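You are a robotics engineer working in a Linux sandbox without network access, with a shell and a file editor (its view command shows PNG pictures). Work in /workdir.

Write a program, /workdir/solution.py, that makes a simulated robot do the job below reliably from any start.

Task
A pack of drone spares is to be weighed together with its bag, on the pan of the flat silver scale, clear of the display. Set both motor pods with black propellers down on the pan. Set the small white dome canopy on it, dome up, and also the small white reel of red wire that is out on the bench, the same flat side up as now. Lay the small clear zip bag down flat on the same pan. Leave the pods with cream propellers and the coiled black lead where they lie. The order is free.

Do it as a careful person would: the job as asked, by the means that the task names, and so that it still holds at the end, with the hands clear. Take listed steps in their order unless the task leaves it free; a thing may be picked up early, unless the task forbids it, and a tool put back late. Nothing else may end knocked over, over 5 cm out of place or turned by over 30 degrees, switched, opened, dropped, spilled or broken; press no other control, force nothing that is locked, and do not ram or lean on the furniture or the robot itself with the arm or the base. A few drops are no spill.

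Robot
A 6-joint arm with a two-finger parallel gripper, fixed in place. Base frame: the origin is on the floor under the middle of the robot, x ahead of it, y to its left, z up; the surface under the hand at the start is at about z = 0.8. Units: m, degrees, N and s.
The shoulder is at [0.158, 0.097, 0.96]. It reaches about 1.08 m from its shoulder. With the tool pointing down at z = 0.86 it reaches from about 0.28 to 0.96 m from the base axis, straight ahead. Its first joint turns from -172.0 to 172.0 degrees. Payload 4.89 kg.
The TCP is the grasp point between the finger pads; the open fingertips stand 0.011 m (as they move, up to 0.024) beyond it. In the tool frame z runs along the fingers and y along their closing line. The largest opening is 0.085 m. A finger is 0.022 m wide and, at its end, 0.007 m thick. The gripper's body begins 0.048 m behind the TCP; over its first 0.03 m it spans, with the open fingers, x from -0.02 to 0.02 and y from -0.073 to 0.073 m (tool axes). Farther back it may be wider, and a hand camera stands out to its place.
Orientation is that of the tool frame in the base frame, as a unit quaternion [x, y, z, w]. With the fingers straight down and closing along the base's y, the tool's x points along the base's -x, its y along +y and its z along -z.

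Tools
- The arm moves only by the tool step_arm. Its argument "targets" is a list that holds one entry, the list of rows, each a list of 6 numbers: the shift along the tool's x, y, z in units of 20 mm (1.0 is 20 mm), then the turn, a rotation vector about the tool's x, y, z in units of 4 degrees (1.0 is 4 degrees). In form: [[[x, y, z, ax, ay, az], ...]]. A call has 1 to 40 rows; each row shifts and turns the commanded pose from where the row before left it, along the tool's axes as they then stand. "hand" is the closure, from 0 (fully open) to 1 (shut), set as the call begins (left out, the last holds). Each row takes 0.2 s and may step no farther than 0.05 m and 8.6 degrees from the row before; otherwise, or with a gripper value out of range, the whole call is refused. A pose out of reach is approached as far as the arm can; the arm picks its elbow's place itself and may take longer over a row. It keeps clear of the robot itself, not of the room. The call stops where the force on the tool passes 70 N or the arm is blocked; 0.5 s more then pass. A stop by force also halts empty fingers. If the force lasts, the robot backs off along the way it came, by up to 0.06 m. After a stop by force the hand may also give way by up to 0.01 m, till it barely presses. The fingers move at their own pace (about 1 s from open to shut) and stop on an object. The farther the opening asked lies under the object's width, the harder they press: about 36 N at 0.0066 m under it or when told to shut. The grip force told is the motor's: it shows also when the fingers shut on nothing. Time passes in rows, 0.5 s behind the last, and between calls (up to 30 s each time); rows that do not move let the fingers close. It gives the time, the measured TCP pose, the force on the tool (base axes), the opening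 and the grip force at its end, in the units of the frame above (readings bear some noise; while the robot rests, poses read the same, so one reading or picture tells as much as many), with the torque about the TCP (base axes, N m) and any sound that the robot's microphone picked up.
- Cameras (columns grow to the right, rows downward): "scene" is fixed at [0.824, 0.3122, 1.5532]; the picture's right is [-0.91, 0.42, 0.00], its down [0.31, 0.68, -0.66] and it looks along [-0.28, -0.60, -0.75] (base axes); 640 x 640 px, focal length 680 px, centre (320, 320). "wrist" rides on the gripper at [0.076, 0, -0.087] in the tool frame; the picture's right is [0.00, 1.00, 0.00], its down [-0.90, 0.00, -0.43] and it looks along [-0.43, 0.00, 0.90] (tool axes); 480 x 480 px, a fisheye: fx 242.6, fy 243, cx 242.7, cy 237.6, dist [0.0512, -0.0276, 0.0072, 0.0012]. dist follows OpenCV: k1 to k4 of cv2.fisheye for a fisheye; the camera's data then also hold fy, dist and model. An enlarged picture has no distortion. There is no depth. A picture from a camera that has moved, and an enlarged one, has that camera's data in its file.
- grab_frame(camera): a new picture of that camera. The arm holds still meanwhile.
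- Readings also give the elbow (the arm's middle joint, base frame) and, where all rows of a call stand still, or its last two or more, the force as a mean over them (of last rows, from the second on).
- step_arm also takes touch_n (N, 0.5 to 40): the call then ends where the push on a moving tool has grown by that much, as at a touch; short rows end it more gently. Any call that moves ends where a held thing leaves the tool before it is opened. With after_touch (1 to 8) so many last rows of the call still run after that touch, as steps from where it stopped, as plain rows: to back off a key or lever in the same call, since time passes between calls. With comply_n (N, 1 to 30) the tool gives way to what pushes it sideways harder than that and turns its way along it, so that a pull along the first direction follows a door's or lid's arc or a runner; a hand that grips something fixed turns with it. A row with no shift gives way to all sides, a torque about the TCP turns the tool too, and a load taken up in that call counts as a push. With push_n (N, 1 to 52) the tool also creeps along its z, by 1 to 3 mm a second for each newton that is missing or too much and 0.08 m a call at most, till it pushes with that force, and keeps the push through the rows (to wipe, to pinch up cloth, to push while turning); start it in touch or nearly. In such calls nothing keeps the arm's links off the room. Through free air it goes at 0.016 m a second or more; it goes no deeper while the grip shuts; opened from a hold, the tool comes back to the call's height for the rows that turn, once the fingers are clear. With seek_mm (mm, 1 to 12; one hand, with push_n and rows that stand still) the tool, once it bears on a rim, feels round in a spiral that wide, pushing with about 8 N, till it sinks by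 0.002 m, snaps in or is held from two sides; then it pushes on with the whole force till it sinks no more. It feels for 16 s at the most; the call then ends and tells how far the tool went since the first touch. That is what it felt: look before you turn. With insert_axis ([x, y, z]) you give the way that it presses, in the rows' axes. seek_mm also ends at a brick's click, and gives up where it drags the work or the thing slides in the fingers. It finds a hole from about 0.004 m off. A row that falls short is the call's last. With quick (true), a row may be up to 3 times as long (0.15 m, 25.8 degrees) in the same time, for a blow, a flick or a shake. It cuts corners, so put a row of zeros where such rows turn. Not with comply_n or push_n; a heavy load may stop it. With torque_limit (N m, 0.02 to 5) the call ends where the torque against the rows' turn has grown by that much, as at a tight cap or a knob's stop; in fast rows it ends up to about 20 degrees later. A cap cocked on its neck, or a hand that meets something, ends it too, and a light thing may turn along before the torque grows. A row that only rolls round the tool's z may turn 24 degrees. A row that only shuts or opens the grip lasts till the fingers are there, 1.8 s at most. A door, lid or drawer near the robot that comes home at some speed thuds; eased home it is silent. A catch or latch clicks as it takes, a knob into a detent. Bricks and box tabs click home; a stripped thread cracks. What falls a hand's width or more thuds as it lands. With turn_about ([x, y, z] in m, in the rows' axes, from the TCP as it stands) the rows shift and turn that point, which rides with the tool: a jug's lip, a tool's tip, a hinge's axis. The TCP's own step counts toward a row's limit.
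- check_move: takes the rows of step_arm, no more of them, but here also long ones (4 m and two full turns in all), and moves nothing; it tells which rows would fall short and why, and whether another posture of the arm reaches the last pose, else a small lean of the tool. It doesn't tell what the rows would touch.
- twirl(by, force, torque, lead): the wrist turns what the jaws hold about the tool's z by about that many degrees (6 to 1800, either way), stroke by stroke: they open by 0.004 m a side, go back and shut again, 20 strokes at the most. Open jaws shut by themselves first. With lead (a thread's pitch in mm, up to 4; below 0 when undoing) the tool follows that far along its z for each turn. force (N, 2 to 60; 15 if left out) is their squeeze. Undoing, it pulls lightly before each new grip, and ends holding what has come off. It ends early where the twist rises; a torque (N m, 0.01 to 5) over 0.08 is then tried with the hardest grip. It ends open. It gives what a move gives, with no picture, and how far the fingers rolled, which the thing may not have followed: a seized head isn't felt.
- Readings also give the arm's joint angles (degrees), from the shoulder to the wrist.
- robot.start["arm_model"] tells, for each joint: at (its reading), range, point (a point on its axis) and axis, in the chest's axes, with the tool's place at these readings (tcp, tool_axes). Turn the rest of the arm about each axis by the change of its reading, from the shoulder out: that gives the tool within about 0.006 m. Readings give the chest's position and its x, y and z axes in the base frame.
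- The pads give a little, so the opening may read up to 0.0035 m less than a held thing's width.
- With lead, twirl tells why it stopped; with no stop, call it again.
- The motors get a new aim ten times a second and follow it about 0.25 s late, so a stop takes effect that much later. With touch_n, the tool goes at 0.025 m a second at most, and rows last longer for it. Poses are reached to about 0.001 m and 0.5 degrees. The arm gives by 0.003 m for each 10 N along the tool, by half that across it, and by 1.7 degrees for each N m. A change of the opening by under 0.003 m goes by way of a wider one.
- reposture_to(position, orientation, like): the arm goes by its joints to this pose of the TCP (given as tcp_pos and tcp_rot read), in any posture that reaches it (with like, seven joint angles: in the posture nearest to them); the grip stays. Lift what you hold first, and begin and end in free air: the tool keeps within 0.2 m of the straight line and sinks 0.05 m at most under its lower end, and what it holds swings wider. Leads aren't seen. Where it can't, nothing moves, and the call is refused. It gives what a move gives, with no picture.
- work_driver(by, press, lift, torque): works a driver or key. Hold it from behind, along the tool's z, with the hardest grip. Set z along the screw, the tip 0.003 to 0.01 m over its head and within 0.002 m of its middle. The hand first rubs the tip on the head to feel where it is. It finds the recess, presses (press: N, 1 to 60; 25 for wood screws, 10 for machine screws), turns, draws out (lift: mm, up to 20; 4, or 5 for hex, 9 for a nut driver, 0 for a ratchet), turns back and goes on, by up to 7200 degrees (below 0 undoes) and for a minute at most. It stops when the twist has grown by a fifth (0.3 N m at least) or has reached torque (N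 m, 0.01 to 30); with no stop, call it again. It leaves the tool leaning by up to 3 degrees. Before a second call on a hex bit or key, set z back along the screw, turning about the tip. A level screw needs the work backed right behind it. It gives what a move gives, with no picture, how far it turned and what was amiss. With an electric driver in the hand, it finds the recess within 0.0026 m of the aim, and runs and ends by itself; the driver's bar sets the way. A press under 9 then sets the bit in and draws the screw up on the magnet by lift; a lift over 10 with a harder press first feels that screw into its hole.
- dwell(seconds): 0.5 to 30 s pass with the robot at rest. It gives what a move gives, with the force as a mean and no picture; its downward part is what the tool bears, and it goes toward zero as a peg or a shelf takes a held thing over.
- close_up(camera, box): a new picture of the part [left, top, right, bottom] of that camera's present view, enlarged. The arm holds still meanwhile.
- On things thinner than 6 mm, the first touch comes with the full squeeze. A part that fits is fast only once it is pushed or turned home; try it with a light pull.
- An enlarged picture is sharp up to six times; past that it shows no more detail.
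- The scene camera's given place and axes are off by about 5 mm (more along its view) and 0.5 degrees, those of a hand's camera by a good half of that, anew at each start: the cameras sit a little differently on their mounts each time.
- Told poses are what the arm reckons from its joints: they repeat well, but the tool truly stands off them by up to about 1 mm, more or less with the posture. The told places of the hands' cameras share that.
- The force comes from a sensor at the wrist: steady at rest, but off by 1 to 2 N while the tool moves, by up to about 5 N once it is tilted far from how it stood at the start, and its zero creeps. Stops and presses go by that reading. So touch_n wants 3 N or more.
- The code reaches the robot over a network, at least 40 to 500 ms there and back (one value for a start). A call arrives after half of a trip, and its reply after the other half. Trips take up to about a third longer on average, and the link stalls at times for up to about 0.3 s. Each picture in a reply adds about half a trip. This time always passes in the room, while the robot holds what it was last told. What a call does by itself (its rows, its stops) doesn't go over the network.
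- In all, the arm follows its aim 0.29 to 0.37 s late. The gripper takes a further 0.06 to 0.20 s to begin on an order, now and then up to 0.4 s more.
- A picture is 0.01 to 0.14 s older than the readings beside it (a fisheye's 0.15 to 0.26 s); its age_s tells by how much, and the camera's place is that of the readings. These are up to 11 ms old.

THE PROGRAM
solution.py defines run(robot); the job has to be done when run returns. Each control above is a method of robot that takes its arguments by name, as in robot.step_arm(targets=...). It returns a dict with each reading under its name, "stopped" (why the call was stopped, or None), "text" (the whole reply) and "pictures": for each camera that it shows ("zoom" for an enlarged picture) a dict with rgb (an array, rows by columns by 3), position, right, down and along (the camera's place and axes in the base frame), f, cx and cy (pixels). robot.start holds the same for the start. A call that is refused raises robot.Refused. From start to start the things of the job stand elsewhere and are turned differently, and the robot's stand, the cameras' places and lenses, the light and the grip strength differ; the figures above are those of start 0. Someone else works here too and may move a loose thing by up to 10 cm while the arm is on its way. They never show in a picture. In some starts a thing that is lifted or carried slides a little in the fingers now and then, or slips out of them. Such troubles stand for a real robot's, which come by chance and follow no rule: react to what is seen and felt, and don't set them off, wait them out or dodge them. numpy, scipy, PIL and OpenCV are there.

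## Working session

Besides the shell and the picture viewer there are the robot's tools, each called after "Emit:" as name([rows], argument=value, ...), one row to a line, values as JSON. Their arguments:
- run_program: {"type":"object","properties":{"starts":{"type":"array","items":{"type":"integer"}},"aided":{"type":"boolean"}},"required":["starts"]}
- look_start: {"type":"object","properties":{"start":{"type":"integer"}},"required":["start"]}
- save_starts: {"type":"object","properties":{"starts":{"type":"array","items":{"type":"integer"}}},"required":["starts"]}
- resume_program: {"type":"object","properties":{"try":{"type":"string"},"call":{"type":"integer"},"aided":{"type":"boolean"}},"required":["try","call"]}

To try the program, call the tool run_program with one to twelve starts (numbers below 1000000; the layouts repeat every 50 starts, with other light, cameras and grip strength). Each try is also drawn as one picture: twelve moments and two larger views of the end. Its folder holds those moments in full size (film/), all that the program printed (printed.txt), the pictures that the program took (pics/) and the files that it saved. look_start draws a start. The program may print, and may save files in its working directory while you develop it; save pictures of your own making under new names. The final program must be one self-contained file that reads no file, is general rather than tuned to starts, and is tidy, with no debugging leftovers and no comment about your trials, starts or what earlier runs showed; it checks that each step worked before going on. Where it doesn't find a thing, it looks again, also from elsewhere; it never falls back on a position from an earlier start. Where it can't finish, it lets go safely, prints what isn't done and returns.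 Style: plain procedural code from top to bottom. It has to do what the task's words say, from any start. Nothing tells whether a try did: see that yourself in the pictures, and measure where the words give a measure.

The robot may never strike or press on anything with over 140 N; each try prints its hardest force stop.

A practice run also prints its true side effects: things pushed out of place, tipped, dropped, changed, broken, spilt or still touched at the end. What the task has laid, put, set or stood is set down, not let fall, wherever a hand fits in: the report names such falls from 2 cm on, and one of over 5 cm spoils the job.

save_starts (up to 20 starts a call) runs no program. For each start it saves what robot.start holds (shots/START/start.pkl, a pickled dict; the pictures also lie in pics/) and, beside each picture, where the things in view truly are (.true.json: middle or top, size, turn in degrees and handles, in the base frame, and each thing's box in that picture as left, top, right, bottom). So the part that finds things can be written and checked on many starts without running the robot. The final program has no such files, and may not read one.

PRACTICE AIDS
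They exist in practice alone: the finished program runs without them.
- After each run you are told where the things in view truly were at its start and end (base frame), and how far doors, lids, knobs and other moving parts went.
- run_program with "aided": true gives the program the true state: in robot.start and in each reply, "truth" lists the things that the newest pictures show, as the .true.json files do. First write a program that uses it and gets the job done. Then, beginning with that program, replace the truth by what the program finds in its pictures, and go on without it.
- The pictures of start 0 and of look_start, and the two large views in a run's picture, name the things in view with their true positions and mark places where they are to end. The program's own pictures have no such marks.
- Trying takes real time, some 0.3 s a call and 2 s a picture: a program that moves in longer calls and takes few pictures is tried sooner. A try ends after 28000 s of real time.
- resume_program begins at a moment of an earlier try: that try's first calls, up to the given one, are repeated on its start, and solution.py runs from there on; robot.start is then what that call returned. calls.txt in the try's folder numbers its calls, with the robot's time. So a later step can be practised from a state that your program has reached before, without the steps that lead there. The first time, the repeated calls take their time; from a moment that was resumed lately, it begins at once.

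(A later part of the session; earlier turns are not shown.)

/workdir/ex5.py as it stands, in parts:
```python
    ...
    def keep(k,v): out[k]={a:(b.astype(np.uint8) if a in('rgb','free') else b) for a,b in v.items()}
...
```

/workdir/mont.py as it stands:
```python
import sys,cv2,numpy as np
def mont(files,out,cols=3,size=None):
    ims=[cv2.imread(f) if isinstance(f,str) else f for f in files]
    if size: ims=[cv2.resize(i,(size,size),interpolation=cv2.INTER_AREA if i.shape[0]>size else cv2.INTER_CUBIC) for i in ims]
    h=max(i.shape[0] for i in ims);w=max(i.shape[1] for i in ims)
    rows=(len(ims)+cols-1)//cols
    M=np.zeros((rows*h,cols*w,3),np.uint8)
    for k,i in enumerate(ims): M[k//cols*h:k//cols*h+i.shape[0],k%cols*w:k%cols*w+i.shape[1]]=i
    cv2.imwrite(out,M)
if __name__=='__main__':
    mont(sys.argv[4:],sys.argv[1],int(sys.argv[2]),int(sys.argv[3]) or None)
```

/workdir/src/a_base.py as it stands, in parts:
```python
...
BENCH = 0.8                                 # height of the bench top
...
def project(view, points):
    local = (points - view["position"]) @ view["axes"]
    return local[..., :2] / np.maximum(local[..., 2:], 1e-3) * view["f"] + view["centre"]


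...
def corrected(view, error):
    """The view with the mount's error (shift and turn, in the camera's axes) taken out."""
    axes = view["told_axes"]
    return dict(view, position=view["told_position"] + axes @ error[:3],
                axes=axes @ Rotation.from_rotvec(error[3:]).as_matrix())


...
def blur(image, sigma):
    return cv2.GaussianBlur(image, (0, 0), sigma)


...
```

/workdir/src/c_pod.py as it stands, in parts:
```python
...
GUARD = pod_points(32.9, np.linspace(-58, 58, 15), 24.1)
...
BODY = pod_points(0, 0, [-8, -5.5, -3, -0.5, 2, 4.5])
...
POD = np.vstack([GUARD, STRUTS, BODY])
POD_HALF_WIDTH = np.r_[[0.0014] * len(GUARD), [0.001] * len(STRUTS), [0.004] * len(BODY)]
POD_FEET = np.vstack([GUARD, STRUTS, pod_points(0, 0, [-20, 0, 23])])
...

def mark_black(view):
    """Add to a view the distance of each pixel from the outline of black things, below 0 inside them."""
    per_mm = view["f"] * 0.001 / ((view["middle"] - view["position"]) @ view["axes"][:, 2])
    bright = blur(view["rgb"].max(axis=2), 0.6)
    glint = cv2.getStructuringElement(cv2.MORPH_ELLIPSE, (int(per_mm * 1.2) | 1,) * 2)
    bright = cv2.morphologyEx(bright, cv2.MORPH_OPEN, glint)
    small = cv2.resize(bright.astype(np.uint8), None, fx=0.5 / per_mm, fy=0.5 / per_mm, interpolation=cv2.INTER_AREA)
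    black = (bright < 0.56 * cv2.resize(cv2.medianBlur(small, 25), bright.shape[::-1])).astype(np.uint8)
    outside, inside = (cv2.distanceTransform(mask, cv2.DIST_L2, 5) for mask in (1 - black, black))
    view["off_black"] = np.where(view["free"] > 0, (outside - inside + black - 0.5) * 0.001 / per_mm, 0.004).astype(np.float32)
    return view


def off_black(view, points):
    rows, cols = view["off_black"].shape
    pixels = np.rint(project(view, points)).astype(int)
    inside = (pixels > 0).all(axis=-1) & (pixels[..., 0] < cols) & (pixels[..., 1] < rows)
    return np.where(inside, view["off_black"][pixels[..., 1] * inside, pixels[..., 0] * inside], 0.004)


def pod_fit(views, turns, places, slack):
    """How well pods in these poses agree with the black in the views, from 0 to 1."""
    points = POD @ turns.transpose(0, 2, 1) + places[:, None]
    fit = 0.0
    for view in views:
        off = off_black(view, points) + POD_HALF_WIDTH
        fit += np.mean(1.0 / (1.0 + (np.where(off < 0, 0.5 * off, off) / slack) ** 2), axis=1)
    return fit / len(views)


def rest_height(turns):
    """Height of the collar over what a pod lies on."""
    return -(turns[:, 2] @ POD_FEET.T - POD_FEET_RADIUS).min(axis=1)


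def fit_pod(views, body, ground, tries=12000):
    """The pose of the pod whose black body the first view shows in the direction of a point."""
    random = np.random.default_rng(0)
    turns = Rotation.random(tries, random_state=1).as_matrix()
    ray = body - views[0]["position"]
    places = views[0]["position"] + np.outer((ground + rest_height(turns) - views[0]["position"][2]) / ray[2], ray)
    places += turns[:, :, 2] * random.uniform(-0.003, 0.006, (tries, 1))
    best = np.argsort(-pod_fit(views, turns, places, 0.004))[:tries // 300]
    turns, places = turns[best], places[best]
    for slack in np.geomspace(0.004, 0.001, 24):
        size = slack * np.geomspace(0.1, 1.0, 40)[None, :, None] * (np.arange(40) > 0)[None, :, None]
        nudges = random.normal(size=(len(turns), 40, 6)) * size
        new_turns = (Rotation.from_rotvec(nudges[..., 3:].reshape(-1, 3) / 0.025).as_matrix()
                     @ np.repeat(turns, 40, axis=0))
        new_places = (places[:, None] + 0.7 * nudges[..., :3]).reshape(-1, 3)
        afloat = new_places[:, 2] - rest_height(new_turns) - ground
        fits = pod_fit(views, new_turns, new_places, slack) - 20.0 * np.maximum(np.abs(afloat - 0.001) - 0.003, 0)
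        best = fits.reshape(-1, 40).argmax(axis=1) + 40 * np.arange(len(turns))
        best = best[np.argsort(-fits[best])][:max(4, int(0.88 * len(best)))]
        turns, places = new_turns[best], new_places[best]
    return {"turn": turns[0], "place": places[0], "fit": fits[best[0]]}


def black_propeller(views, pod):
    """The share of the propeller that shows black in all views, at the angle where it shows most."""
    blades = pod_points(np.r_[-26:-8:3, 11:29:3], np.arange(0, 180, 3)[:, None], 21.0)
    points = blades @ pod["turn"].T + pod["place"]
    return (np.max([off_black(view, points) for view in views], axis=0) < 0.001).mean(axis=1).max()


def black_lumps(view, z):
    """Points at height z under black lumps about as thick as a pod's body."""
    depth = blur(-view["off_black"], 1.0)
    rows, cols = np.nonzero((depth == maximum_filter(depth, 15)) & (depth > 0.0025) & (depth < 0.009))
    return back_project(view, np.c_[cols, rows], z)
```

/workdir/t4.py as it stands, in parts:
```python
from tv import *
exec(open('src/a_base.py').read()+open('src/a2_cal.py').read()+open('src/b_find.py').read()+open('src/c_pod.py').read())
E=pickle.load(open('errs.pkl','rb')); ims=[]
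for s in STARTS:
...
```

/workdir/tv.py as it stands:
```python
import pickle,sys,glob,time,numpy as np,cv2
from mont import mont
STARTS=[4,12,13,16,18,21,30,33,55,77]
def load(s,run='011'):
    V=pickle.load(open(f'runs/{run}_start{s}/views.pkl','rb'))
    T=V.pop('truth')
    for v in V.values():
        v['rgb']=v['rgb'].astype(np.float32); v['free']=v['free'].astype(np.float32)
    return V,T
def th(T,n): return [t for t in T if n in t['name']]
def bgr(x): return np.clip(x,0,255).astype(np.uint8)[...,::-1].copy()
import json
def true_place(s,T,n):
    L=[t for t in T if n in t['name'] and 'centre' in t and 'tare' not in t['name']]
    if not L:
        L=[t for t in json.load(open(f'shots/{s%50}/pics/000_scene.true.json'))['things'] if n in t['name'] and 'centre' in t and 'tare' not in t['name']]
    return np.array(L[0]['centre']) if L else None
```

View /workdir/v/pods.png

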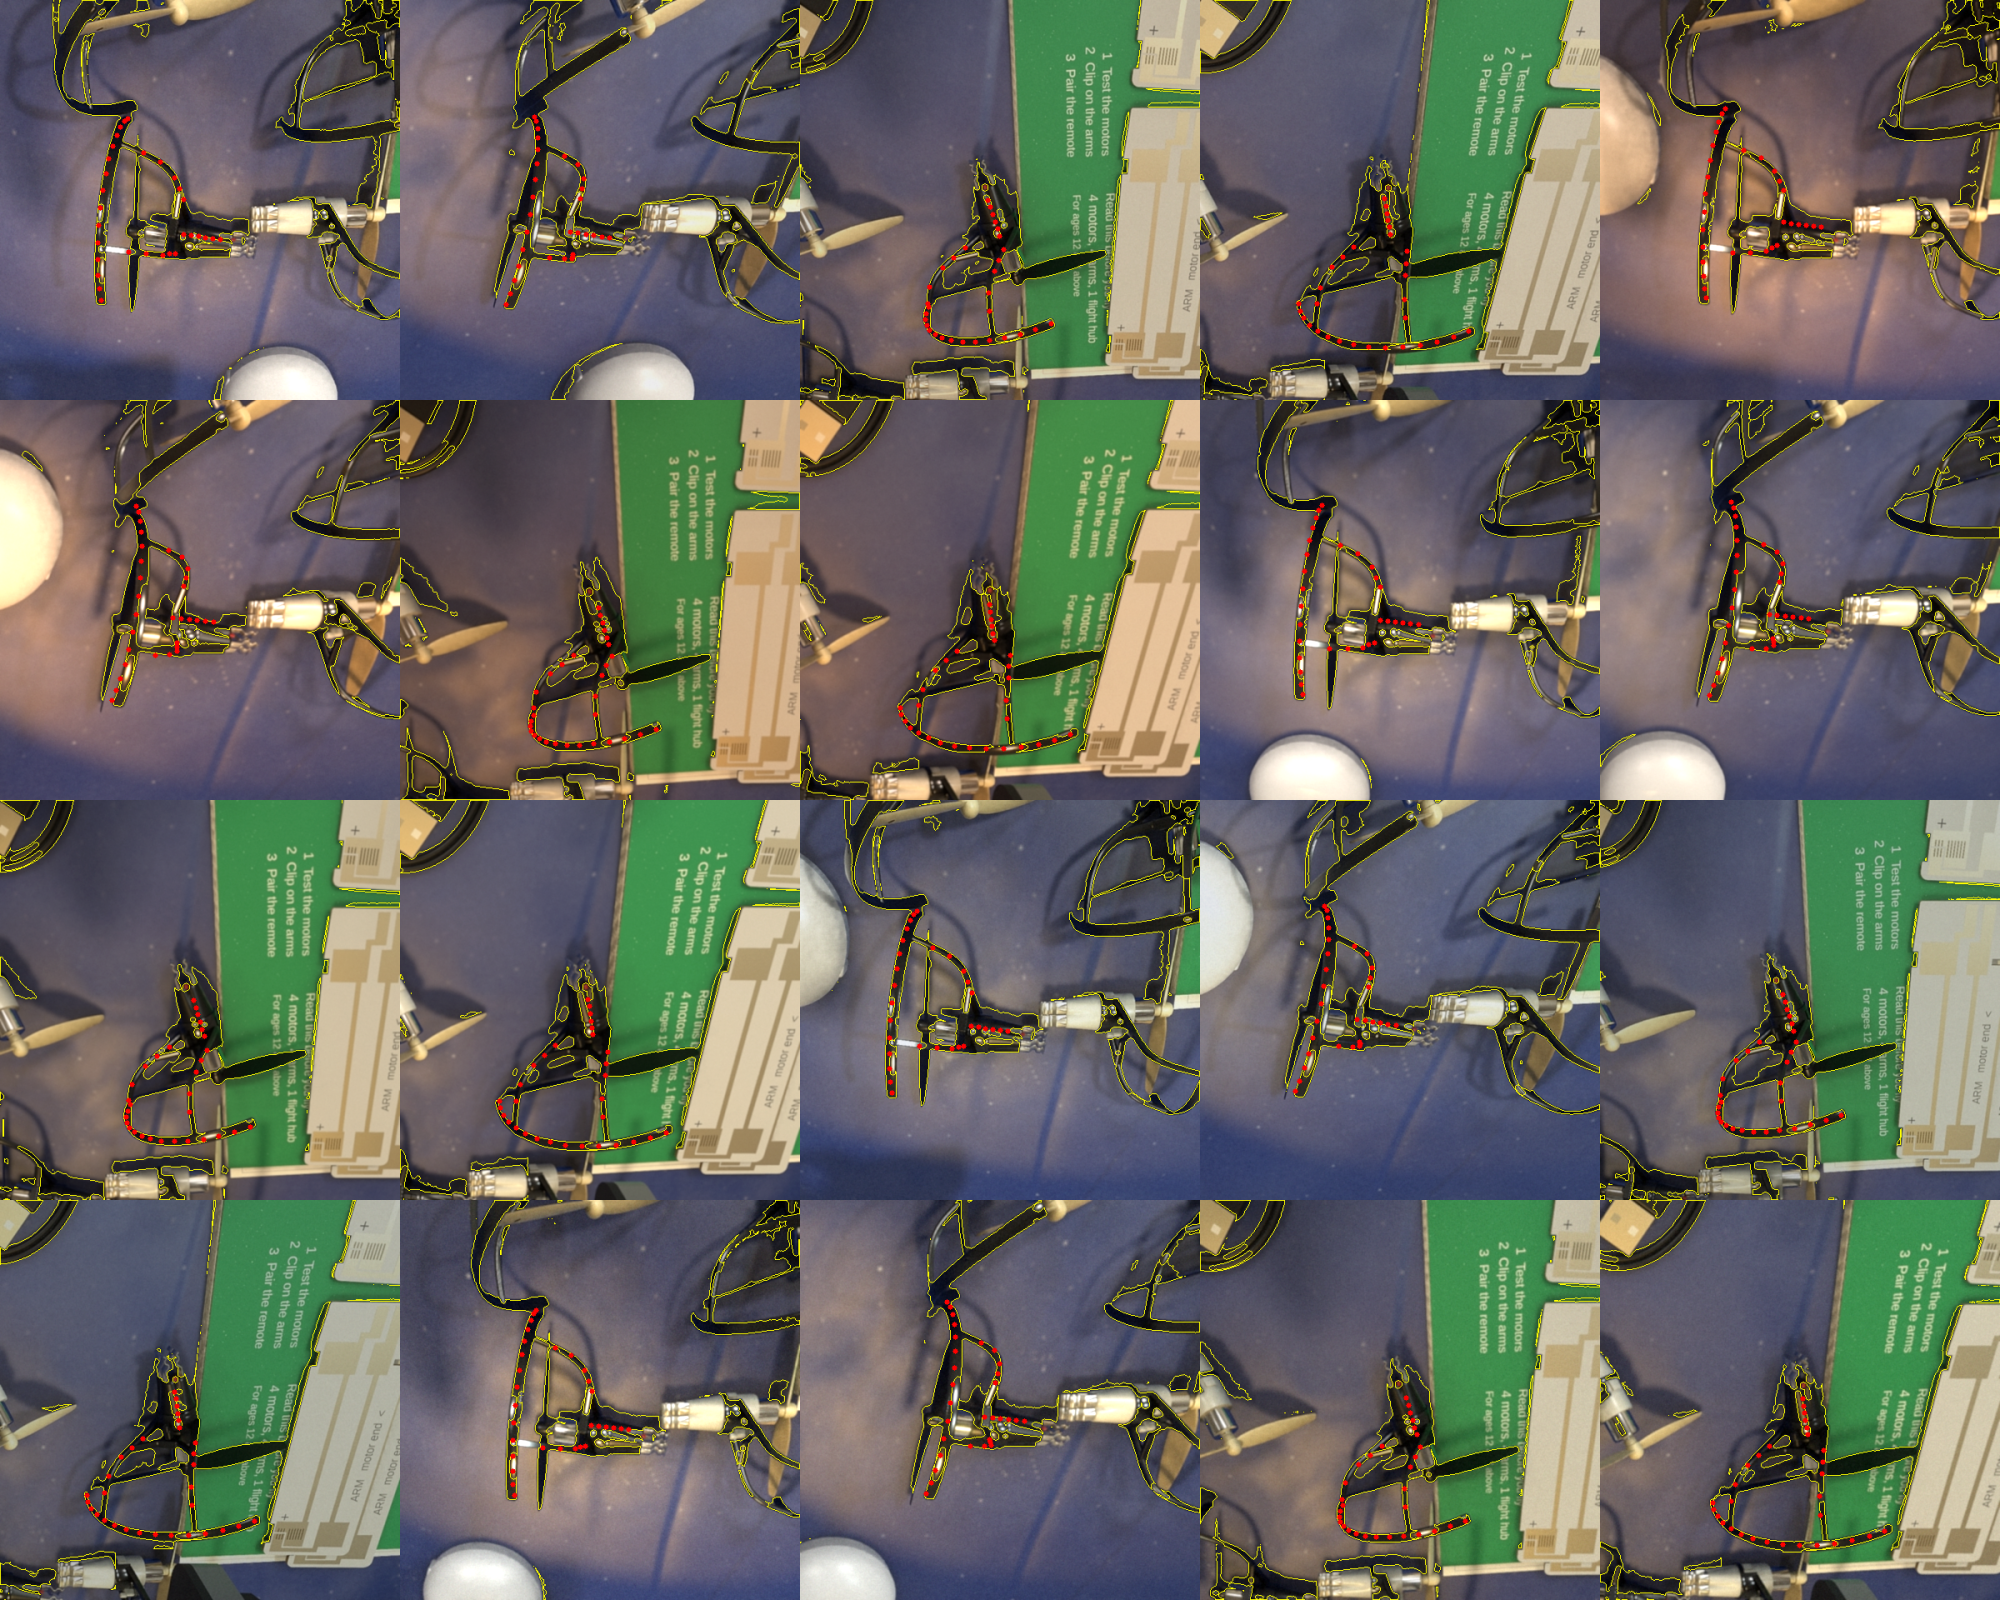

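```bash
cd /workdir && cat > t5.py <<'EOF'
from tv import *
import re
base=open('src/a_base.py').read()+open('src/a2_cal.py').read()+open('src/b_find.py').read()
pod=open('src/c_pod.py').read()
E=pickle.load(open('errs.pkl','rb'))
D={s:load(s) for s in STARTS}
REF=[np.array([272,177,-10]),np.array([204.5,227.8,-10.5])]
for thr,gl,bw,neg in [(.56,1.2,.004,.5),(.48,1.2,.004,.5),(.48,2,.004,.5),(.56,2,.004,.5),(.56,2,.002,.3),(.48,2,.002,.3),(.42,2,.002,.3),(.48,1.5,.002,.3),(.48,2.6,.003,.4)]:
    src=pod.replace('0.56 *','%g *'%thr).replace('per_mm * 1.2','per_mm * %g'%gl).replace('[0.004] * len(BODY)','[%g] * len(BODY)'%bw).replace('0.5 * off','%g * off'%neg)
    exec(base+src); R=[[],[]]
    for s in STARTS:
        V,T=D[s]; pan=V['scale']['middle']+[.018,0,0]
        for k in (0,1):
            vs=[mark_black(corrected(V['pod%d%d'%(k,i)],E[s])) for i in (1,0,2)]
            L=black_lumps(vs[0],BENCH+.008); b=L[np.argmin(np.linalg.norm(L-vs[0]['middle'],axis=1))]
            p=fit_pod(vs,b,BENCH); R[k].append(np.r_[p['fit'],(p['place']-pan)*1000-REF[k],p['turn'][2,1],black_propeller(vs,p)])
    print(thr,gl,bw,neg)
    for r in R: r=np.array(r); print('   mean',np.round(r.mean(0),2),'sd',np.round(r.std(0),2),'min',np.round(r.min(0)[[0,5]],2))
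EOF
python3 t5.py
```

```text
0.56 1.2 0.004 0.5
   mean [ 0.63 -2.2  -0.84 -1.77 -0.55  0.94] sd [0.04 1.61 0.88 1.43 0.05 0.12] min [0.56 0.58]
   mean [ 0.64  0.13 -0.26 -0.44 -0.67  0.81] sd [0.03 1.19 0.72 0.71 0.01 0.2 ] min [0.57 0.5 ]
0.48 1.2 0.004 0.5
   mean [ 0.58 -1.53 -1.31 -1.68 -0.57  0.9 ] sd [0.04 1.73 0.56 1.14 0.06 0.14] min [0.48 0.5 ]
   mean [ 0.56  0.42 -0.42 -0.9  -0.67  0.89] sd [0.04 1.38 1.23 0.72 0.02 0.2 ] min [0.48 0.5 ]
0.48 2 0.004 0.5
   mean [ 0.6  -1.44 -0.94 -1.36 -0.58  0.89] sd [0.05 1.61 0.83 1.09 0.04 0.14] min [0.5  0.58]
   mean [ 0.58  0.31 -0.24 -0.52 -0.67  0.82] sd [0.04 1.2  0.93 0.85 0.01 0.22] min [0.51 0.5 ]
0.56 2 0.004 0.5
   mean [ 0.71 -1.01 -0.62 -1.11 -0.6   0.96] sd [0.04 0.67 0.8  1.11 0.02 0.12] min [0.63 0.58]
   mean [ 0.69 -0.14 -0.63 -0.21 -0.67  0.92] sd [0.04 0.9  0.76 0.43 0.01 0.15] min [0.63 0.5 ]
0.56 2 0.002 0.3
   mean [ 0.78 -0.54 -0.72 -0.57 -0.62  1.  ] sd [0.03 0.76 0.64 0.69 0.01 0.  ] min [0.72 1.  ]
   mean [ 0.74 -0.11 -0.77 -0.28 -0.67  0.84] sd [0.03 1.1  1.08 0.36 0.01 0.2 ] min [0.69 0.5 ]
0.48 2 0.002 0.3
   mean [ 0.68 -1.76 -0.72 -2.25 -0.56  0.89] sd [0.05 0.97 1.11 0.7  0.02 0.27] min [0.6  0.08]
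   mean [ 0.63  0.17 -1.14 -0.87 -0.66  0.84] sd [0.05 1.56 2.24 0.63 0.03 0.21] min [0.54 0.5 ]
0.42 2 0.002 0.3
   mean [ 0.58 -2.58 -0.74  0.22 -0.53  0.82] sd [0.07 2.42 1.21 9.48 0.06 0.19] min [0.45 0.33]
   mean [ 0.54 -0.84  0.46 14.76 -0.34  0.48] sd [ 0.02  3.69  3.54 13.35  0.33  0.21] min [0.5  0.17]
0.48 1.5 0.002 0.3
   mean [ 0.65 -1.81 -0.63 -2.64 -0.55  0.96] sd [0.04 1.11 0.8  0.49 0.03 0.08] min [0.6  0.75]
   mean [ 0.6   0.3  -1.24 -1.05 -0.65  0.78] sd [0.03 1.99 2.52 0.95 0.04 0.28] min [0.55 0.25]
0.48 2.6 0.003 0.4
   mean [ 0.67 -1.05 -0.99 -1.75 -0.59  0.95] sd [0.05 1.02 0.79 0.75 0.03 0.07] min [0.57 0.83]
   mean [ 0.66 -0.09 -0.78 -0.34 -0.67  0.89] sd [0.05 1.31 1.03 0.64 0.01 0.2 ] min [0.56 0.5 ]
```

```bash
cd /workdir && sed -i 's/^for thr,gl,bw,neg in .*/for thr,gl,bw,neg in [(.56,2.6,.003,.3),(.6,2,.003,.3),(.6,2.6,.003,.3),(.65,2,.003,.3),(.65,2.6,.003,.4),(.6,3.2,.003,.3)]:/' t5.py && sed -i 's/axis=0) < 0.001).mean/axis=0) < 0.0015).mean/' src/c_pod.py && python3 t5.py
```

```text
0.56 2.6 0.003 0.3
   mean [ 0.8  -0.17 -1.33 -0.67 -0.63  0.99] sd [0.03 0.94 0.82 0.65 0.02 0.03] min [0.73 0.92]
   mean [ 0.78 -0.49 -1.24 -0.05 -0.66  1.  ] sd [0.03 0.7  0.59 0.3  0.01 0.  ] min [0.73 1.  ]
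0.6 2 0.003 0.3
   mean [ 0.79 -0.92 -0.59 -0.88 -0.61  1.  ] sd [0.03 0.86 0.73 0.73 0.01 0.  ] min [0.74 1.  ]
   mean [ 0.74 -0.38 -0.86 -0.14 -0.67  0.96] sd [0.03 0.81 1.25 0.63 0.01 0.12] min [0.7  0.58]
0.6 2.6 0.003 0.3
   mean [ 0.83  0.14 -1.43 -0.25 -0.64  0.99] sd [0.04 0.81 0.71 0.47 0.01 0.03] min [0.75 0.92]
   mean [ 0.8  -0.56 -1.32  0.05 -0.66  1.  ] sd [0.02 0.71 0.74 0.33 0.   0.  ] min [0.77 1.  ]
0.65 2 0.003 0.3
   mean [ 0.82 -0.68 -0.62 -0.48 -0.62  1.  ] sd [0.02 0.91 0.73 0.57 0.01 0.  ] min [0.78 1.  ]
   mean [ 0.77 -0.33 -1.03 -0.15 -0.66  0.95] sd [0.02 0.99 0.93 0.45 0.01 0.11] min [0.72 0.67]
0.65 2.6 0.003 0.4
   mean [ 0.83  0.45 -1.56 -0.2  -0.65  1.  ] sd [0.03 0.96 0.78 0.59 0.01 0.  ] min [0.78 1.  ]
   mean [ 0.78 -0.6  -1.27  0.17 -0.67  1.  ] sd [0.01 0.86 0.7  0.53 0.01 0.  ] min [0.75 1.  ]
0.6 3.2 0.003 0.3
   mean [ 0.87  0.22 -1.3  -0.33 -0.64  1.  ] sd [0.02 0.89 0.71 0.67 0.01 0.  ] min [0.82 1.  ]
   mean [ 0.8  -0.5  -0.95  0.03 -0.67  1.  ] sd [0.02 0.95 0.56 0.48 0.01 0.  ] min [0.77 1.  ]
```

```bash
cd /workdir && sed -i 's/0.56 \* cv2/0.62 * cv2/; s/per_mm \* 1.2/per_mm * 2.6/; s/\[0.004\] \* len(BODY)/[0.003] * len(BODY)/; s/0.5 \* off/0.3 * off/' src/c_pod.py && cat > t6.py <<'EOF'
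from tv import *
exec(open('src/a_base.py').read()+open('src/a2_cal.py').read()+open('src/b_find.py').read()+open('src/c_pod.py').read())
E=pickle.load(open('errs.pkl','rb')); ims=[]
REF=[np.array([272,177,-10]),np.array([204.5,227.8,-10.5])]
for s in STARTS:
    V,T=load(s); pan=V['scale']['middle']+[.018,0,0]; t0=time.time(); R=[]
    for k,v in V.items():
        if not k.startswith('survey'): continue
        v=mark_black(corrected(v,E[s])); L=black_lumps(v,BENCH+.008)
        L=L[np.abs(L-v['middle'])[:,:2].max(1)<.135]
        for b in L:
            p=fit_pod([v],b,BENCH,3000); R.append((p['fit'],black_propeller([v],p),(p['place']-pan)*1000,p,v))
    R.sort(key=lambda r:-r[0]); keep=[]
    for r in R:
        if all(np.linalg.norm(r[2]-q[2])>15 for q in keep): keep.append(r)
    print(s,len(R),'%.1fs'%(time.time()-t0),' | '.join('%.2f %.1f %s'%(r[0],r[1],'A' if np.linalg.norm(r[2]-REF[0])<12 else 'B' if np.linalg.norm(r[2]-REF[1])<12 else np.round(r[2][:2]).astype(int)) for r in keep[:9]))
    if s in (4,55,33):
      for r in keep[:7]:
        p,v=r[3:]; im=bgr(v['rgb']*(110/np.median(v['rgb'].max(2)))); im=cv2.resize(im,None,fx=2,fy=2); m=cv2.resize((v['off_black']<0).astype(np.uint8),None,fx=2,fy=2)
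        cv2.drawContours(im,cv2.findContours(m,cv2.RETR_LIST,cv2.CHAIN_APPROX_NONE)[0],-1,(0,255,255),1)
        for u in project(v,POD@p['turn'].T+p['place'])*2: cv2.circle(im,tuple(int(x) for x in u),2,(0,0,255),-1)
        ims.append(cv2.getRectSubPix(im,(280,280),tuple(float(x) for x in project(v,p['place'])*2)))
mont(ims,'v/pods.png',7)
EOF
python3 t6.py
```

```text
4 70 2.8s 0.85 0.7 [424 296] | 0.84 0.5 [ 392 -151] | 0.83 0.5 [ 404 -143] | 0.83 0.8 A | 0.82 0.9 [402  39] | 0.81 0.4 [404 260] | 0.80 0.9 [-117 -100] | 0.79 0.2 [190 474] | 0.78 1.0 [ 88 174]
12 74 2.4s 0.85 0.2 [196 475] | 0.84 0.5 [415 512] | 0.83 0.3 [485 -24] | 0.82 0.2 [ 434 -148] | 0.81 0.9 [170 463] | 0.81 0.9 [163 451] | 0.81 0.5 [436 516] | 0.80 0.5 [435 495] | 0.80 0.5 [411  11]
13 80 2.5s 0.84 0.4 [191 472] | 0.83 0.4 [ 399 -152] | 0.83 0.3 [ 405 -148] | 0.82 0.6 [199 493] | 0.81 1.0 [ 93 171] | 0.81 0.9 [162 448] | 0.80 0.6 A | 0.80 0.2 [458  50] | 0.80 0.3 [433  16]
16 73 2.2s 0.85 0.8 [407  30] | 0.84 0.9 A | 0.84 0.5 [434  19] | 0.83 0.5 [410 261] | 0.83 1.0 [ 89 170] | 0.82 0.8 [166 459] | 0.81 0.5 [ 410 -146] | 0.81 0.9 [-120 -100] | 0.81 0.8 [408 292]
18 83 3.1s 0.83 1.0 [419 472] | 0.83 0.9 [164 447] | 0.83 0.8 [125 186] | 0.82 0.6 [192 473] | 0.81 1.0 [100 170] | 0.80 0.8 [261 180] | 0.80 0.2 [ 393 -155] | 0.78 0.7 [427  10] | 0.78 0.6 [420 424]
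21 130 4.3s 0.85 0.8 [160 454] | 0.84 0.7 [425 297] | 0.83 0.6 [201 488] | 0.82 0.4 [432  18] | 0.82 0.7 A | 0.82 1.0 [ 95 172] | 0.80 0.7 [415  29] | 0.80 0.3 [ 412 -145] | 0.80 0.6 [450   9]
30 80 2.7s 0.86 0.5 [405   8] | 0.85 0.7 [419 297] | 0.85 1.0 A | 0.83 1.0 [257 185] | 0.82 0.5 [423  27] | 0.81 0.5 [ 409 -142] | 0.78 0.7 [ 92 174] | 0.78 0.8 [188 238] | 0.77 1.0 [234 158]
33 70 2.4s 0.85 0.7 [419 297] | 0.84 0.5 [-225  496] | 0.82 1.0 A | 0.82 0.8 [412  30] | 0.81 0.6 [404 255] | 0.80 0.5 [ 406 -142] | 0.80 0.4 [190 484] | 0.80 1.0 [ 87 173] | 0.79 0.5 [160 449]
55 89 2.9s 0.88 0.3 [438  59] | 0.86 0.4 [ 416 -143] | 0.86 1.0 A | 0.84 0.7 [187 473] | 0.84 1.0 [158 449] | 0.84 0.8 [424 429] | 0.81 0.4 [433  18] | 0.81 0.5 [459   7] | 0.81 0.5 [432 480]
77 77 2.3s 0.85 0.6 [202 490] | 0.84 0.5 [419 484] | 0.84 0.7 [196 482] | 0.83 1.0 [163 454] | 0.82 0.3 [ 389 -152] | 0.81 0.7 A | 0.80 0.8 [130 183] | 0.80 1.0 [100 172] | 0.79 0.5 [114 190]
```

View /workdir/v/pods.png

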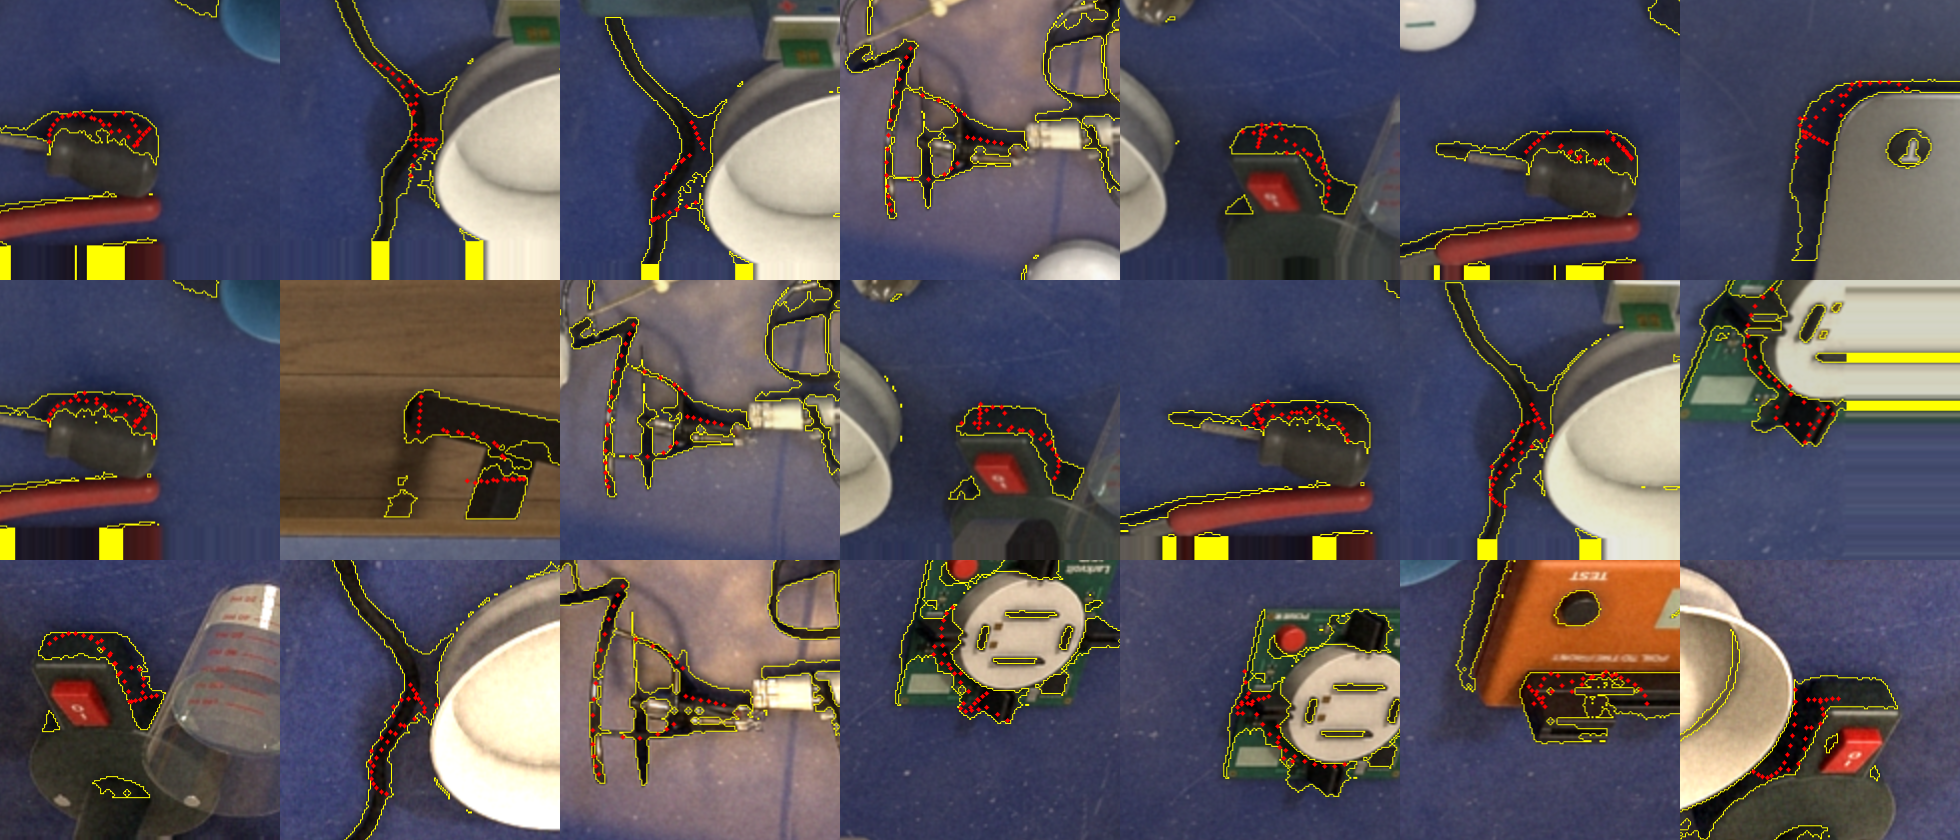

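```bash
cd /workdir && python3 - <<'EOF'
s=open('src/c_pod.py').read()
a=s.index('def mark_black'); b=s.index('def rest_height')
s=s[:a]+'''def disc(diameter):
    return cv2.getStructuringElement(cv2.MORPH_ELLIPSE, (int(diameter) | 1,) * 2)


def mark_black(view):
    """Add to a view how far each pixel lies from the edge of anything black, and from the edge
    of a thin black line; the distances are below 0 inside."""
    per_mm = view["f"] * 0.001 / ((view["middle"] - view["position"]) @ view["axes"][:, 2])
    bright = cv2.morphologyEx(blur(view["rgb"].max(axis=2), 0.6), cv2.MORPH_OPEN, disc(2.6 * per_mm))
    small = cv2.resize(bright.astype(np.uint8), None, fx=0.5 / per_mm, fy=0.5 / per_mm, interpolation=cv2.INTER_AREA)
    black = (bright < 0.62 * cv2.resize(cv2.medianBlur(small, 25), bright.shape[::-1])) & (view["free"] > 0)
    line = black & (bright < 0.62 * cv2.morphologyEx(bright, cv2.MORPH_CLOSE, disc(7.0 * per_mm)))
    for name, mask in (("black", black), ("line", line)):
        outside, inside = (cv2.distanceTransform(m.astype(np.uint8), cv2.DIST_L2, 5) for m in (~mask, mask))
        view[name] = np.minimum(outside - inside + mask - 0.5, 20 * per_mm) * 0.001 / per_mm
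    return view


def distance_to(layer, view, points):
    rows, cols = view[layer].shape
    pixels = np.rint(project(view, points)).astype(int)
    inside = (pixels > 0).all(axis=-1) & (pixels[..., 0] < cols) & (pixels[..., 1] < rows)
    return np.where(inside, view[layer][pixels[..., 1] * inside, pixels[..., 0] * inside], 0.004)


def pod_fit(views, turns, places, slack):
    """How well pods in these poses agree with the black in the views, from 0 to 1."""
    points = POD @ turns.transpose(0, 2, 1) + places[:, None]
    fit = 0.0
    for view in views:
        off = POD_HALF_WIDTH + np.c_[distance_to("line", view, points[:, :len(GUARD)]),
                                     distance_to("black", view, points[:, len(GUARD):])]
        fit += np.mean(1.0 / (1.0 + (np.where(off < 0, 0.3 * off, off) / slack) ** 2), axis=1)
    return fit / len(views)


'''+s[b:]
s=s.replace('off_black(view, points) for','distance_to("black", view, points) for').replace('-view["off_black"]','-view["black"]')
open('src/c_pod.py','w').write(s)
EOF
sed -i "s/v\['off_black'\]/v['line']/" t6.py t4.py; python3 t6.py; python3 t4.py
```

```text
4 67 2.8s 0.80 0.8 A | 0.73 0.5 [ 415 -143] | 0.73 0.5 [ 408 -141] | 0.68 1.0 [ 87 172] | 0.67 1.0 [-114  -71] | 0.64 0.2 [ 373 -348] | 0.63 0.5 [158 449] | 0.63 0.5 [248 221] | 0.62 1.0 [193 232]
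12 73 3.0s 0.74 1.0 A | 0.65 0.5 [272 161] | 0.64 0.6 [194 482] | 0.62 0.8 [170 460] | 0.61 1.0 [167 453] | 0.61 1.0 [219 224] | 0.61 0.5 [419 514] | 0.60 0.4 [435 518] | 0.59 1.0 B
13 78 3.0s 0.78 0.8 A | 0.73 0.2 [ 441 -161] | 0.72 0.4 [ 413 -145] | 0.71 0.5 [ 410 -145] | 0.67 1.0 [220 221] | 0.67 1.0 [ 94 172] | 0.65 0.9 [158 450] | 0.65 0.2 [ 378 -348] | 0.64 0.3 [253 177]
16 73 2.7s 0.82 0.9 A | 0.72 0.5 [ 414 -146] | 0.72 1.0 [ 88 171] | 0.70 1.0 [234 155] | 0.68 0.9 [156 446] | 0.68 0.8 [198 232] | 0.66 1.0 [-103  -59] | 0.66 0.8 [164 457] | 0.62 0.6 [232 220]
18 80 2.9s 0.78 0.8 A | 0.74 0.3 [ 388 -155] | 0.71 1.0 [102 166] | 0.66 0.9 [118 189] | 0.66 0.3 [427 486] | 0.63 0.7 [193 480] | 0.63 0.2 [ 504 -160] | 0.62 0.6 [176 465] | 0.62 0.2 [ 458 -331]
21 130 5.0s 0.79 0.7 A | 0.75 0.2 [ 436 -160] | 0.73 0.4 [ 416 -144] | 0.71 0.9 [ 95 171] | 0.69 0.3 [433 476] | 0.65 0.9 [114 189] | 0.65 0.8 [167 457] | 0.64 0.9 [217 224] | 0.62 0.2 [ 378 -342]
30 80 2.7s 0.80 1.0 [257 184] | 0.74 0.6 [ 412 -143] | 0.69 1.0 [ 89 177] | 0.68 1.0 [234 159] | 0.68 0.1 [-215 -355] | 0.67 0.9 [202 230] | 0.67 0.9 [198 235] | 0.67 0.2 [ 375 -341] | 0.64 0.8 [175 468]
33 71 2.9s 0.79 1.0 A | 0.73 0.6 [ 415 -141] | 0.69 1.0 [234 156] | 0.69 0.9 [ 87 172] | 0.68 1.0 [-104  -56] | 0.66 0.7 [196 233] | 0.63 0.4 [159 449] | 0.61 1.0 [256 217] | 0.61 0.8 [165 461]
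55 89 3.9s 0.79 1.0 A | 0.76 0.5 [ 409 -144] | 0.75 0.3 [ 444 -160] | 0.73 0.5 [ 411 -143] | 0.72 1.0 [ 93 173] | 0.71 0.9 [200 227] | 0.71 1.0 [220 223] | 0.69 0.9 [113 189] | 0.68 1.0 [196 232]
77 75 2.7s 0.79 0.7 [263 182] | 0.73 0.3 [ 443 -158] | 0.72 0.5 [ 410 -143] | 0.71 0.9 [102 166] | 0.71 0.3 [428 491] | 0.69 0.6 A | 0.67 0.8 [165 446] | 0.64 0.5 [202 498] | 0.64 0.2 [507 -14]
4 0 12 fit 0.79 [270.1 176.7  -9.7] axis [-0.1  -0.99 -0.09] up [ 0.78 -0.62 -0.09] prop 1.00 0.2s
4 1 22 fit 0.74 [202.9 227.4 -10.5] axis [ 0.95  0.31 -0.03] up [ 0.75 -0.66 -0.03] prop 1.00 0.2s
12 0 9 fit 0.75 [272.5 175.4 -10.6] axis [-0.13 -0.99 -0.08] up [ 0.77 -0.63 -0.08] prop 1.00 0.3s
12 1 23 fit 0.73 [204.4 226.2 -10.4] axis [ 0.95  0.31 -0.03] up [ 0.75 -0.66 -0.03] prop 1.00 0.3s
13 0 10 fit 0.78 [271.4 175.8 -10. ] axis [-0.09 -0.99 -0.12] up [ 0.77 -0.63 -0.12] prop 1.00 0.3s
13 1 15 fit 0.72 [203.4 226.  -10.5] axis [ 0.95  0.32 -0.03] up [ 0.75 -0.66 -0.03] prop 1.00 0.2s
16 0 12 fit 0.81 [272.2 174.1 -10.7] axis [-0.12 -0.99 -0.07] up [ 0.76 -0.64 -0.07] prop 1.00 0.2s
16 1 12 fit 0.77 [203.8 225.2 -10.8] axis [ 0.95  0.32 -0.04] up [ 0.75 -0.66 -0.04] prop 1.00 0.2s
18 0 9 fit 0.83 [272.9 174.4 -10.8] axis [-0.14 -0.99 -0.05] up [ 0.75 -0.65 -0.05] prop 0.83 0.2s
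18 1 17 fit 0.73 [204.  225.9 -10.4] axis [ 0.95  0.32 -0.03] up [ 0.75 -0.66 -0.03] prop 1.00 0.2s
21 0 11 fit 0.80 [272.5 175.2 -11.2] axis [-0.12 -0.99 -0.08] up [ 0.78 -0.62 -0.08] prop 1.00 0.3s
21 1 15 fit 0.72 [204.3 226.6 -10. ] axis [ 0.95  0.31 -0.03] up [ 0.75 -0.66 -0.03] prop 1.00 0.3s
30 0 11 fit 0.84 [273.4 176.5 -10.2] axis [-0.11 -0.99 -0.09] up [ 0.76 -0.65 -0.09] prop 1.00 0.3s
30 1 27 fit 0.76 [205.4 227.5 -10.4] axis [ 0.95  0.3  -0.05] up [ 0.74 -0.68 -0.05] prop 1.00 0.2s
33 0 10 fit 0.77 [271.  175.4 -10.3] axis [-0.13 -0.99 -0.08] up [ 0.77 -0.63 -0.08] prop 1.00 0.2s
33 1 19 fit 0.76 [203.2 227.  -10.5] axis [ 0.95  0.31 -0.04] up [ 0.75 -0.67 -0.04] prop 1.00 0.2s
55 0 5 fit 0.83 [271.3 175.8 -10. ] axis [-0.12 -0.99 -0.09] up [ 0.77 -0.63 -0.09] prop 1.00 0.2s
55 1 16 fit 0.76 [203.4 227.2 -10.6] axis [ 0.95  0.31 -0.02] up [ 0.75 -0.66 -0.02] prop 1.00 0.2s
77 0 11 fit 0.76 [272.  176.6 -11. ] axis [-0.1  -0.99 -0.08] up [ 0.79 -0.61 -0.08] prop 1.00 0.2s
77 1 12 fit 0.74 [204.5 226.7 -10.6] axis [ 0.94  0.32 -0.07] up [ 0.75 -0.66 -0.07] prop 1.00 0.2s
```

```bash
cd /workdir && python3 - <<'EOF'
s=open('src/c_pod.py').read()
a=s.index('def fit_pod'); b=s.index('def black_propeller')
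s=s[:a]+'''def fit_pod(views, body, ground, on_its_side=False):
    """The pose of the pod whose black body the first view shows in the direction of a point.
    On its side, a pod rests on its motor and on one end of its guard."""
    def unlikely(turns):
        return on_its_side * (np.maximum(np.abs(turns[:, 2, 0] - 0.76) - 0.05, 0)
                              + np.maximum(np.abs(turns[:, 2, 2] + 0.06) - 0.08, 0))

    random = np.random.default_rng(0)
    turns = ALL_TURNS[unlikely(ALL_TURNS) < 0.1]
    ray = body - views[0]["position"]
    places = views[0]["position"] + np.outer((ground + rest_height(turns) - views[0]["position"][2]) / ray[2], ray)
    places += turns[:, :, 2] * random.uniform(-0.005, 0.008, (len(turns), 1))
    best = np.argsort(-pod_fit(views, turns, places, 0.004))[:12 if on_its_side else 40]
    turns, places = turns[best], places[best]
    for slack in np.geomspace(0.004, 0.001, 24):
        nudges = random.normal(size=(len(turns), 40, 6)) * slack * np.linspace(0.0, 1.0, 40)[:, None] ** 1.5
        turns = Rotation.from_rotvec(nudges[..., 3:].reshape(-1, 3) / 0.025).as_matrix() @ np.repeat(turns, 40, axis=0)
        places = (places[:, None] + 0.7 * nudges[..., :3]).reshape(-1, 3)
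        afloat = np.maximum(np.abs(places[:, 2] - rest_height(turns) - ground - 0.001) - 0.003, 0)
        fits = pod_fit(views, turns, places, slack) - 20.0 * afloat - unlikely(turns)
        best = fits.reshape(-1, 40).argmax(axis=1) + np.arange(0, len(fits), 40)
        best = best[np.argsort(-fits[best])][:max(4, int(0.88 * len(best)))]
        turns, places = turns[best], places[best]
    return {"turn": turns[0], "place": places[0], "fit": fits[best[0]]}


'''+s[b:]
s=s.replace('\n\n\ndef disc','\nALL_TURNS = Rotation.random(20000, random_state=0).as_matrix()\n\n\ndef disc')
open('src/c_pod.py','w').write(s)
EOF
sed -i "s/BENCH,3000/BENCH,True/" t6.py; python3 t6.py
```

```text
4 67 2.7s 0.76 0.8 A | 0.70 0.5 [ 425 -139] | 0.64 0.5 [102 171] | 0.58 0.5 B | 0.57 1.0 [-110  -89] | 0.57 1.0 [252 217] | 0.56 0.5 [232 154] | 0.56 1.0 [222 216] | 0.54 0.3 [ 382 -348]
12 73 2.7s 0.71 1.0 A | 0.58 1.0 [222 220] | 0.54 0.6 [437 528] | 0.54 1.0 B | 0.52 0.4 [ 55 -91] | 0.51 0.2 [ 455 -150] | 0.51 0.8 [277 159] | 0.51 0.5 [434 493] | 0.50 0.3 [205 493]
13 78 2.9s 0.73 0.8 A | 0.68 0.2 [ 461 -157] | 0.67 0.2 [ 414 -145] | 0.66 0.5 [436 484] | 0.63 1.0 [218 223] | 0.61 0.4 [435   7] | 0.60 0.5 [103 171] | 0.57 0.2 [461  13] | 0.55 0.5 [223 208]
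16 73 2.8s 0.81 0.9 A | 0.64 0.5 [102 169] | 0.64 0.2 [ 410 -145] | 0.58 0.5 [199 217] | 0.58 1.0 [-110  -89] | 0.55 1.0 [251 216] | 0.55 0.9 [217 224] | 0.55 0.6 [223 207] | 0.53 0.5 [233 156]
18 80 2.9s 0.70 0.8 A | 0.66 0.5 [104 170] | 0.64 0.5 [435 481] | 0.62 0.2 [ 422 -144] | 0.60 0.2 [ 518 -158] | 0.58 0.2 [ 483 -332] | 0.57 1.0 [221 218] | 0.56 0.5 [433 441] | 0.54 0.3 [ 417 -334]
21 130 4.5s 0.75 0.7 A | 0.70 0.2 [ 461 -154] | 0.68 0.7 [434 485] | 0.65 0.5 [106 176] | 0.62 0.2 [ 417 -143] | 0.62 0.9 [216 223] | 0.60 0.2 [457  13] | 0.58 0.2 [434   8] | 0.56 0.3 [232 151]
30 80 3.0s 0.82 1.0 A | 0.69 0.7 [205 150] | 0.66 0.5 [255 215] | 0.66 0.8 B | 0.66 1.0 [217 224] | 0.62 0.5 [103 175] | 0.62 0.8 [ 418 -137] | 0.61 0.4 [232 161] | 0.59 0.5 [ 392 -344]
33 71 2.8s 0.77 0.9 A | 0.64 0.5 [104 177] | 0.62 0.4 [ 410 -142] | 0.56 1.0 B | 0.55 0.7 [222 209] | 0.54 0.4 [-116  -90] | 0.52 0.7 [169 464] | 0.52 1.0 [251 218] | 0.51 0.8 [233 160]
55 89 3.4s 0.75 1.0 A | 0.69 1.0 [217 223] | 0.68 0.3 [ 465 -154] | 0.66 1.0 B | 0.65 0.3 [ 418 -141] | 0.65 0.5 [102 174] | 0.64 0.5 [439 484] | 0.62 0.5 [ 434 -138] | 0.61 0.5 [425  20]
77 75 3.0s 0.69 0.8 A | 0.68 0.5 [106 176] | 0.67 0.3 [ 464 -153] | 0.67 0.2 [ 406 -145] | 0.59 0.5 [438 501] | 0.58 0.5 [119 189] | 0.57 1.0 [220 224] | 0.57 0.5 [ 60 -96] | 0.56 0.3 [203 491]
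```

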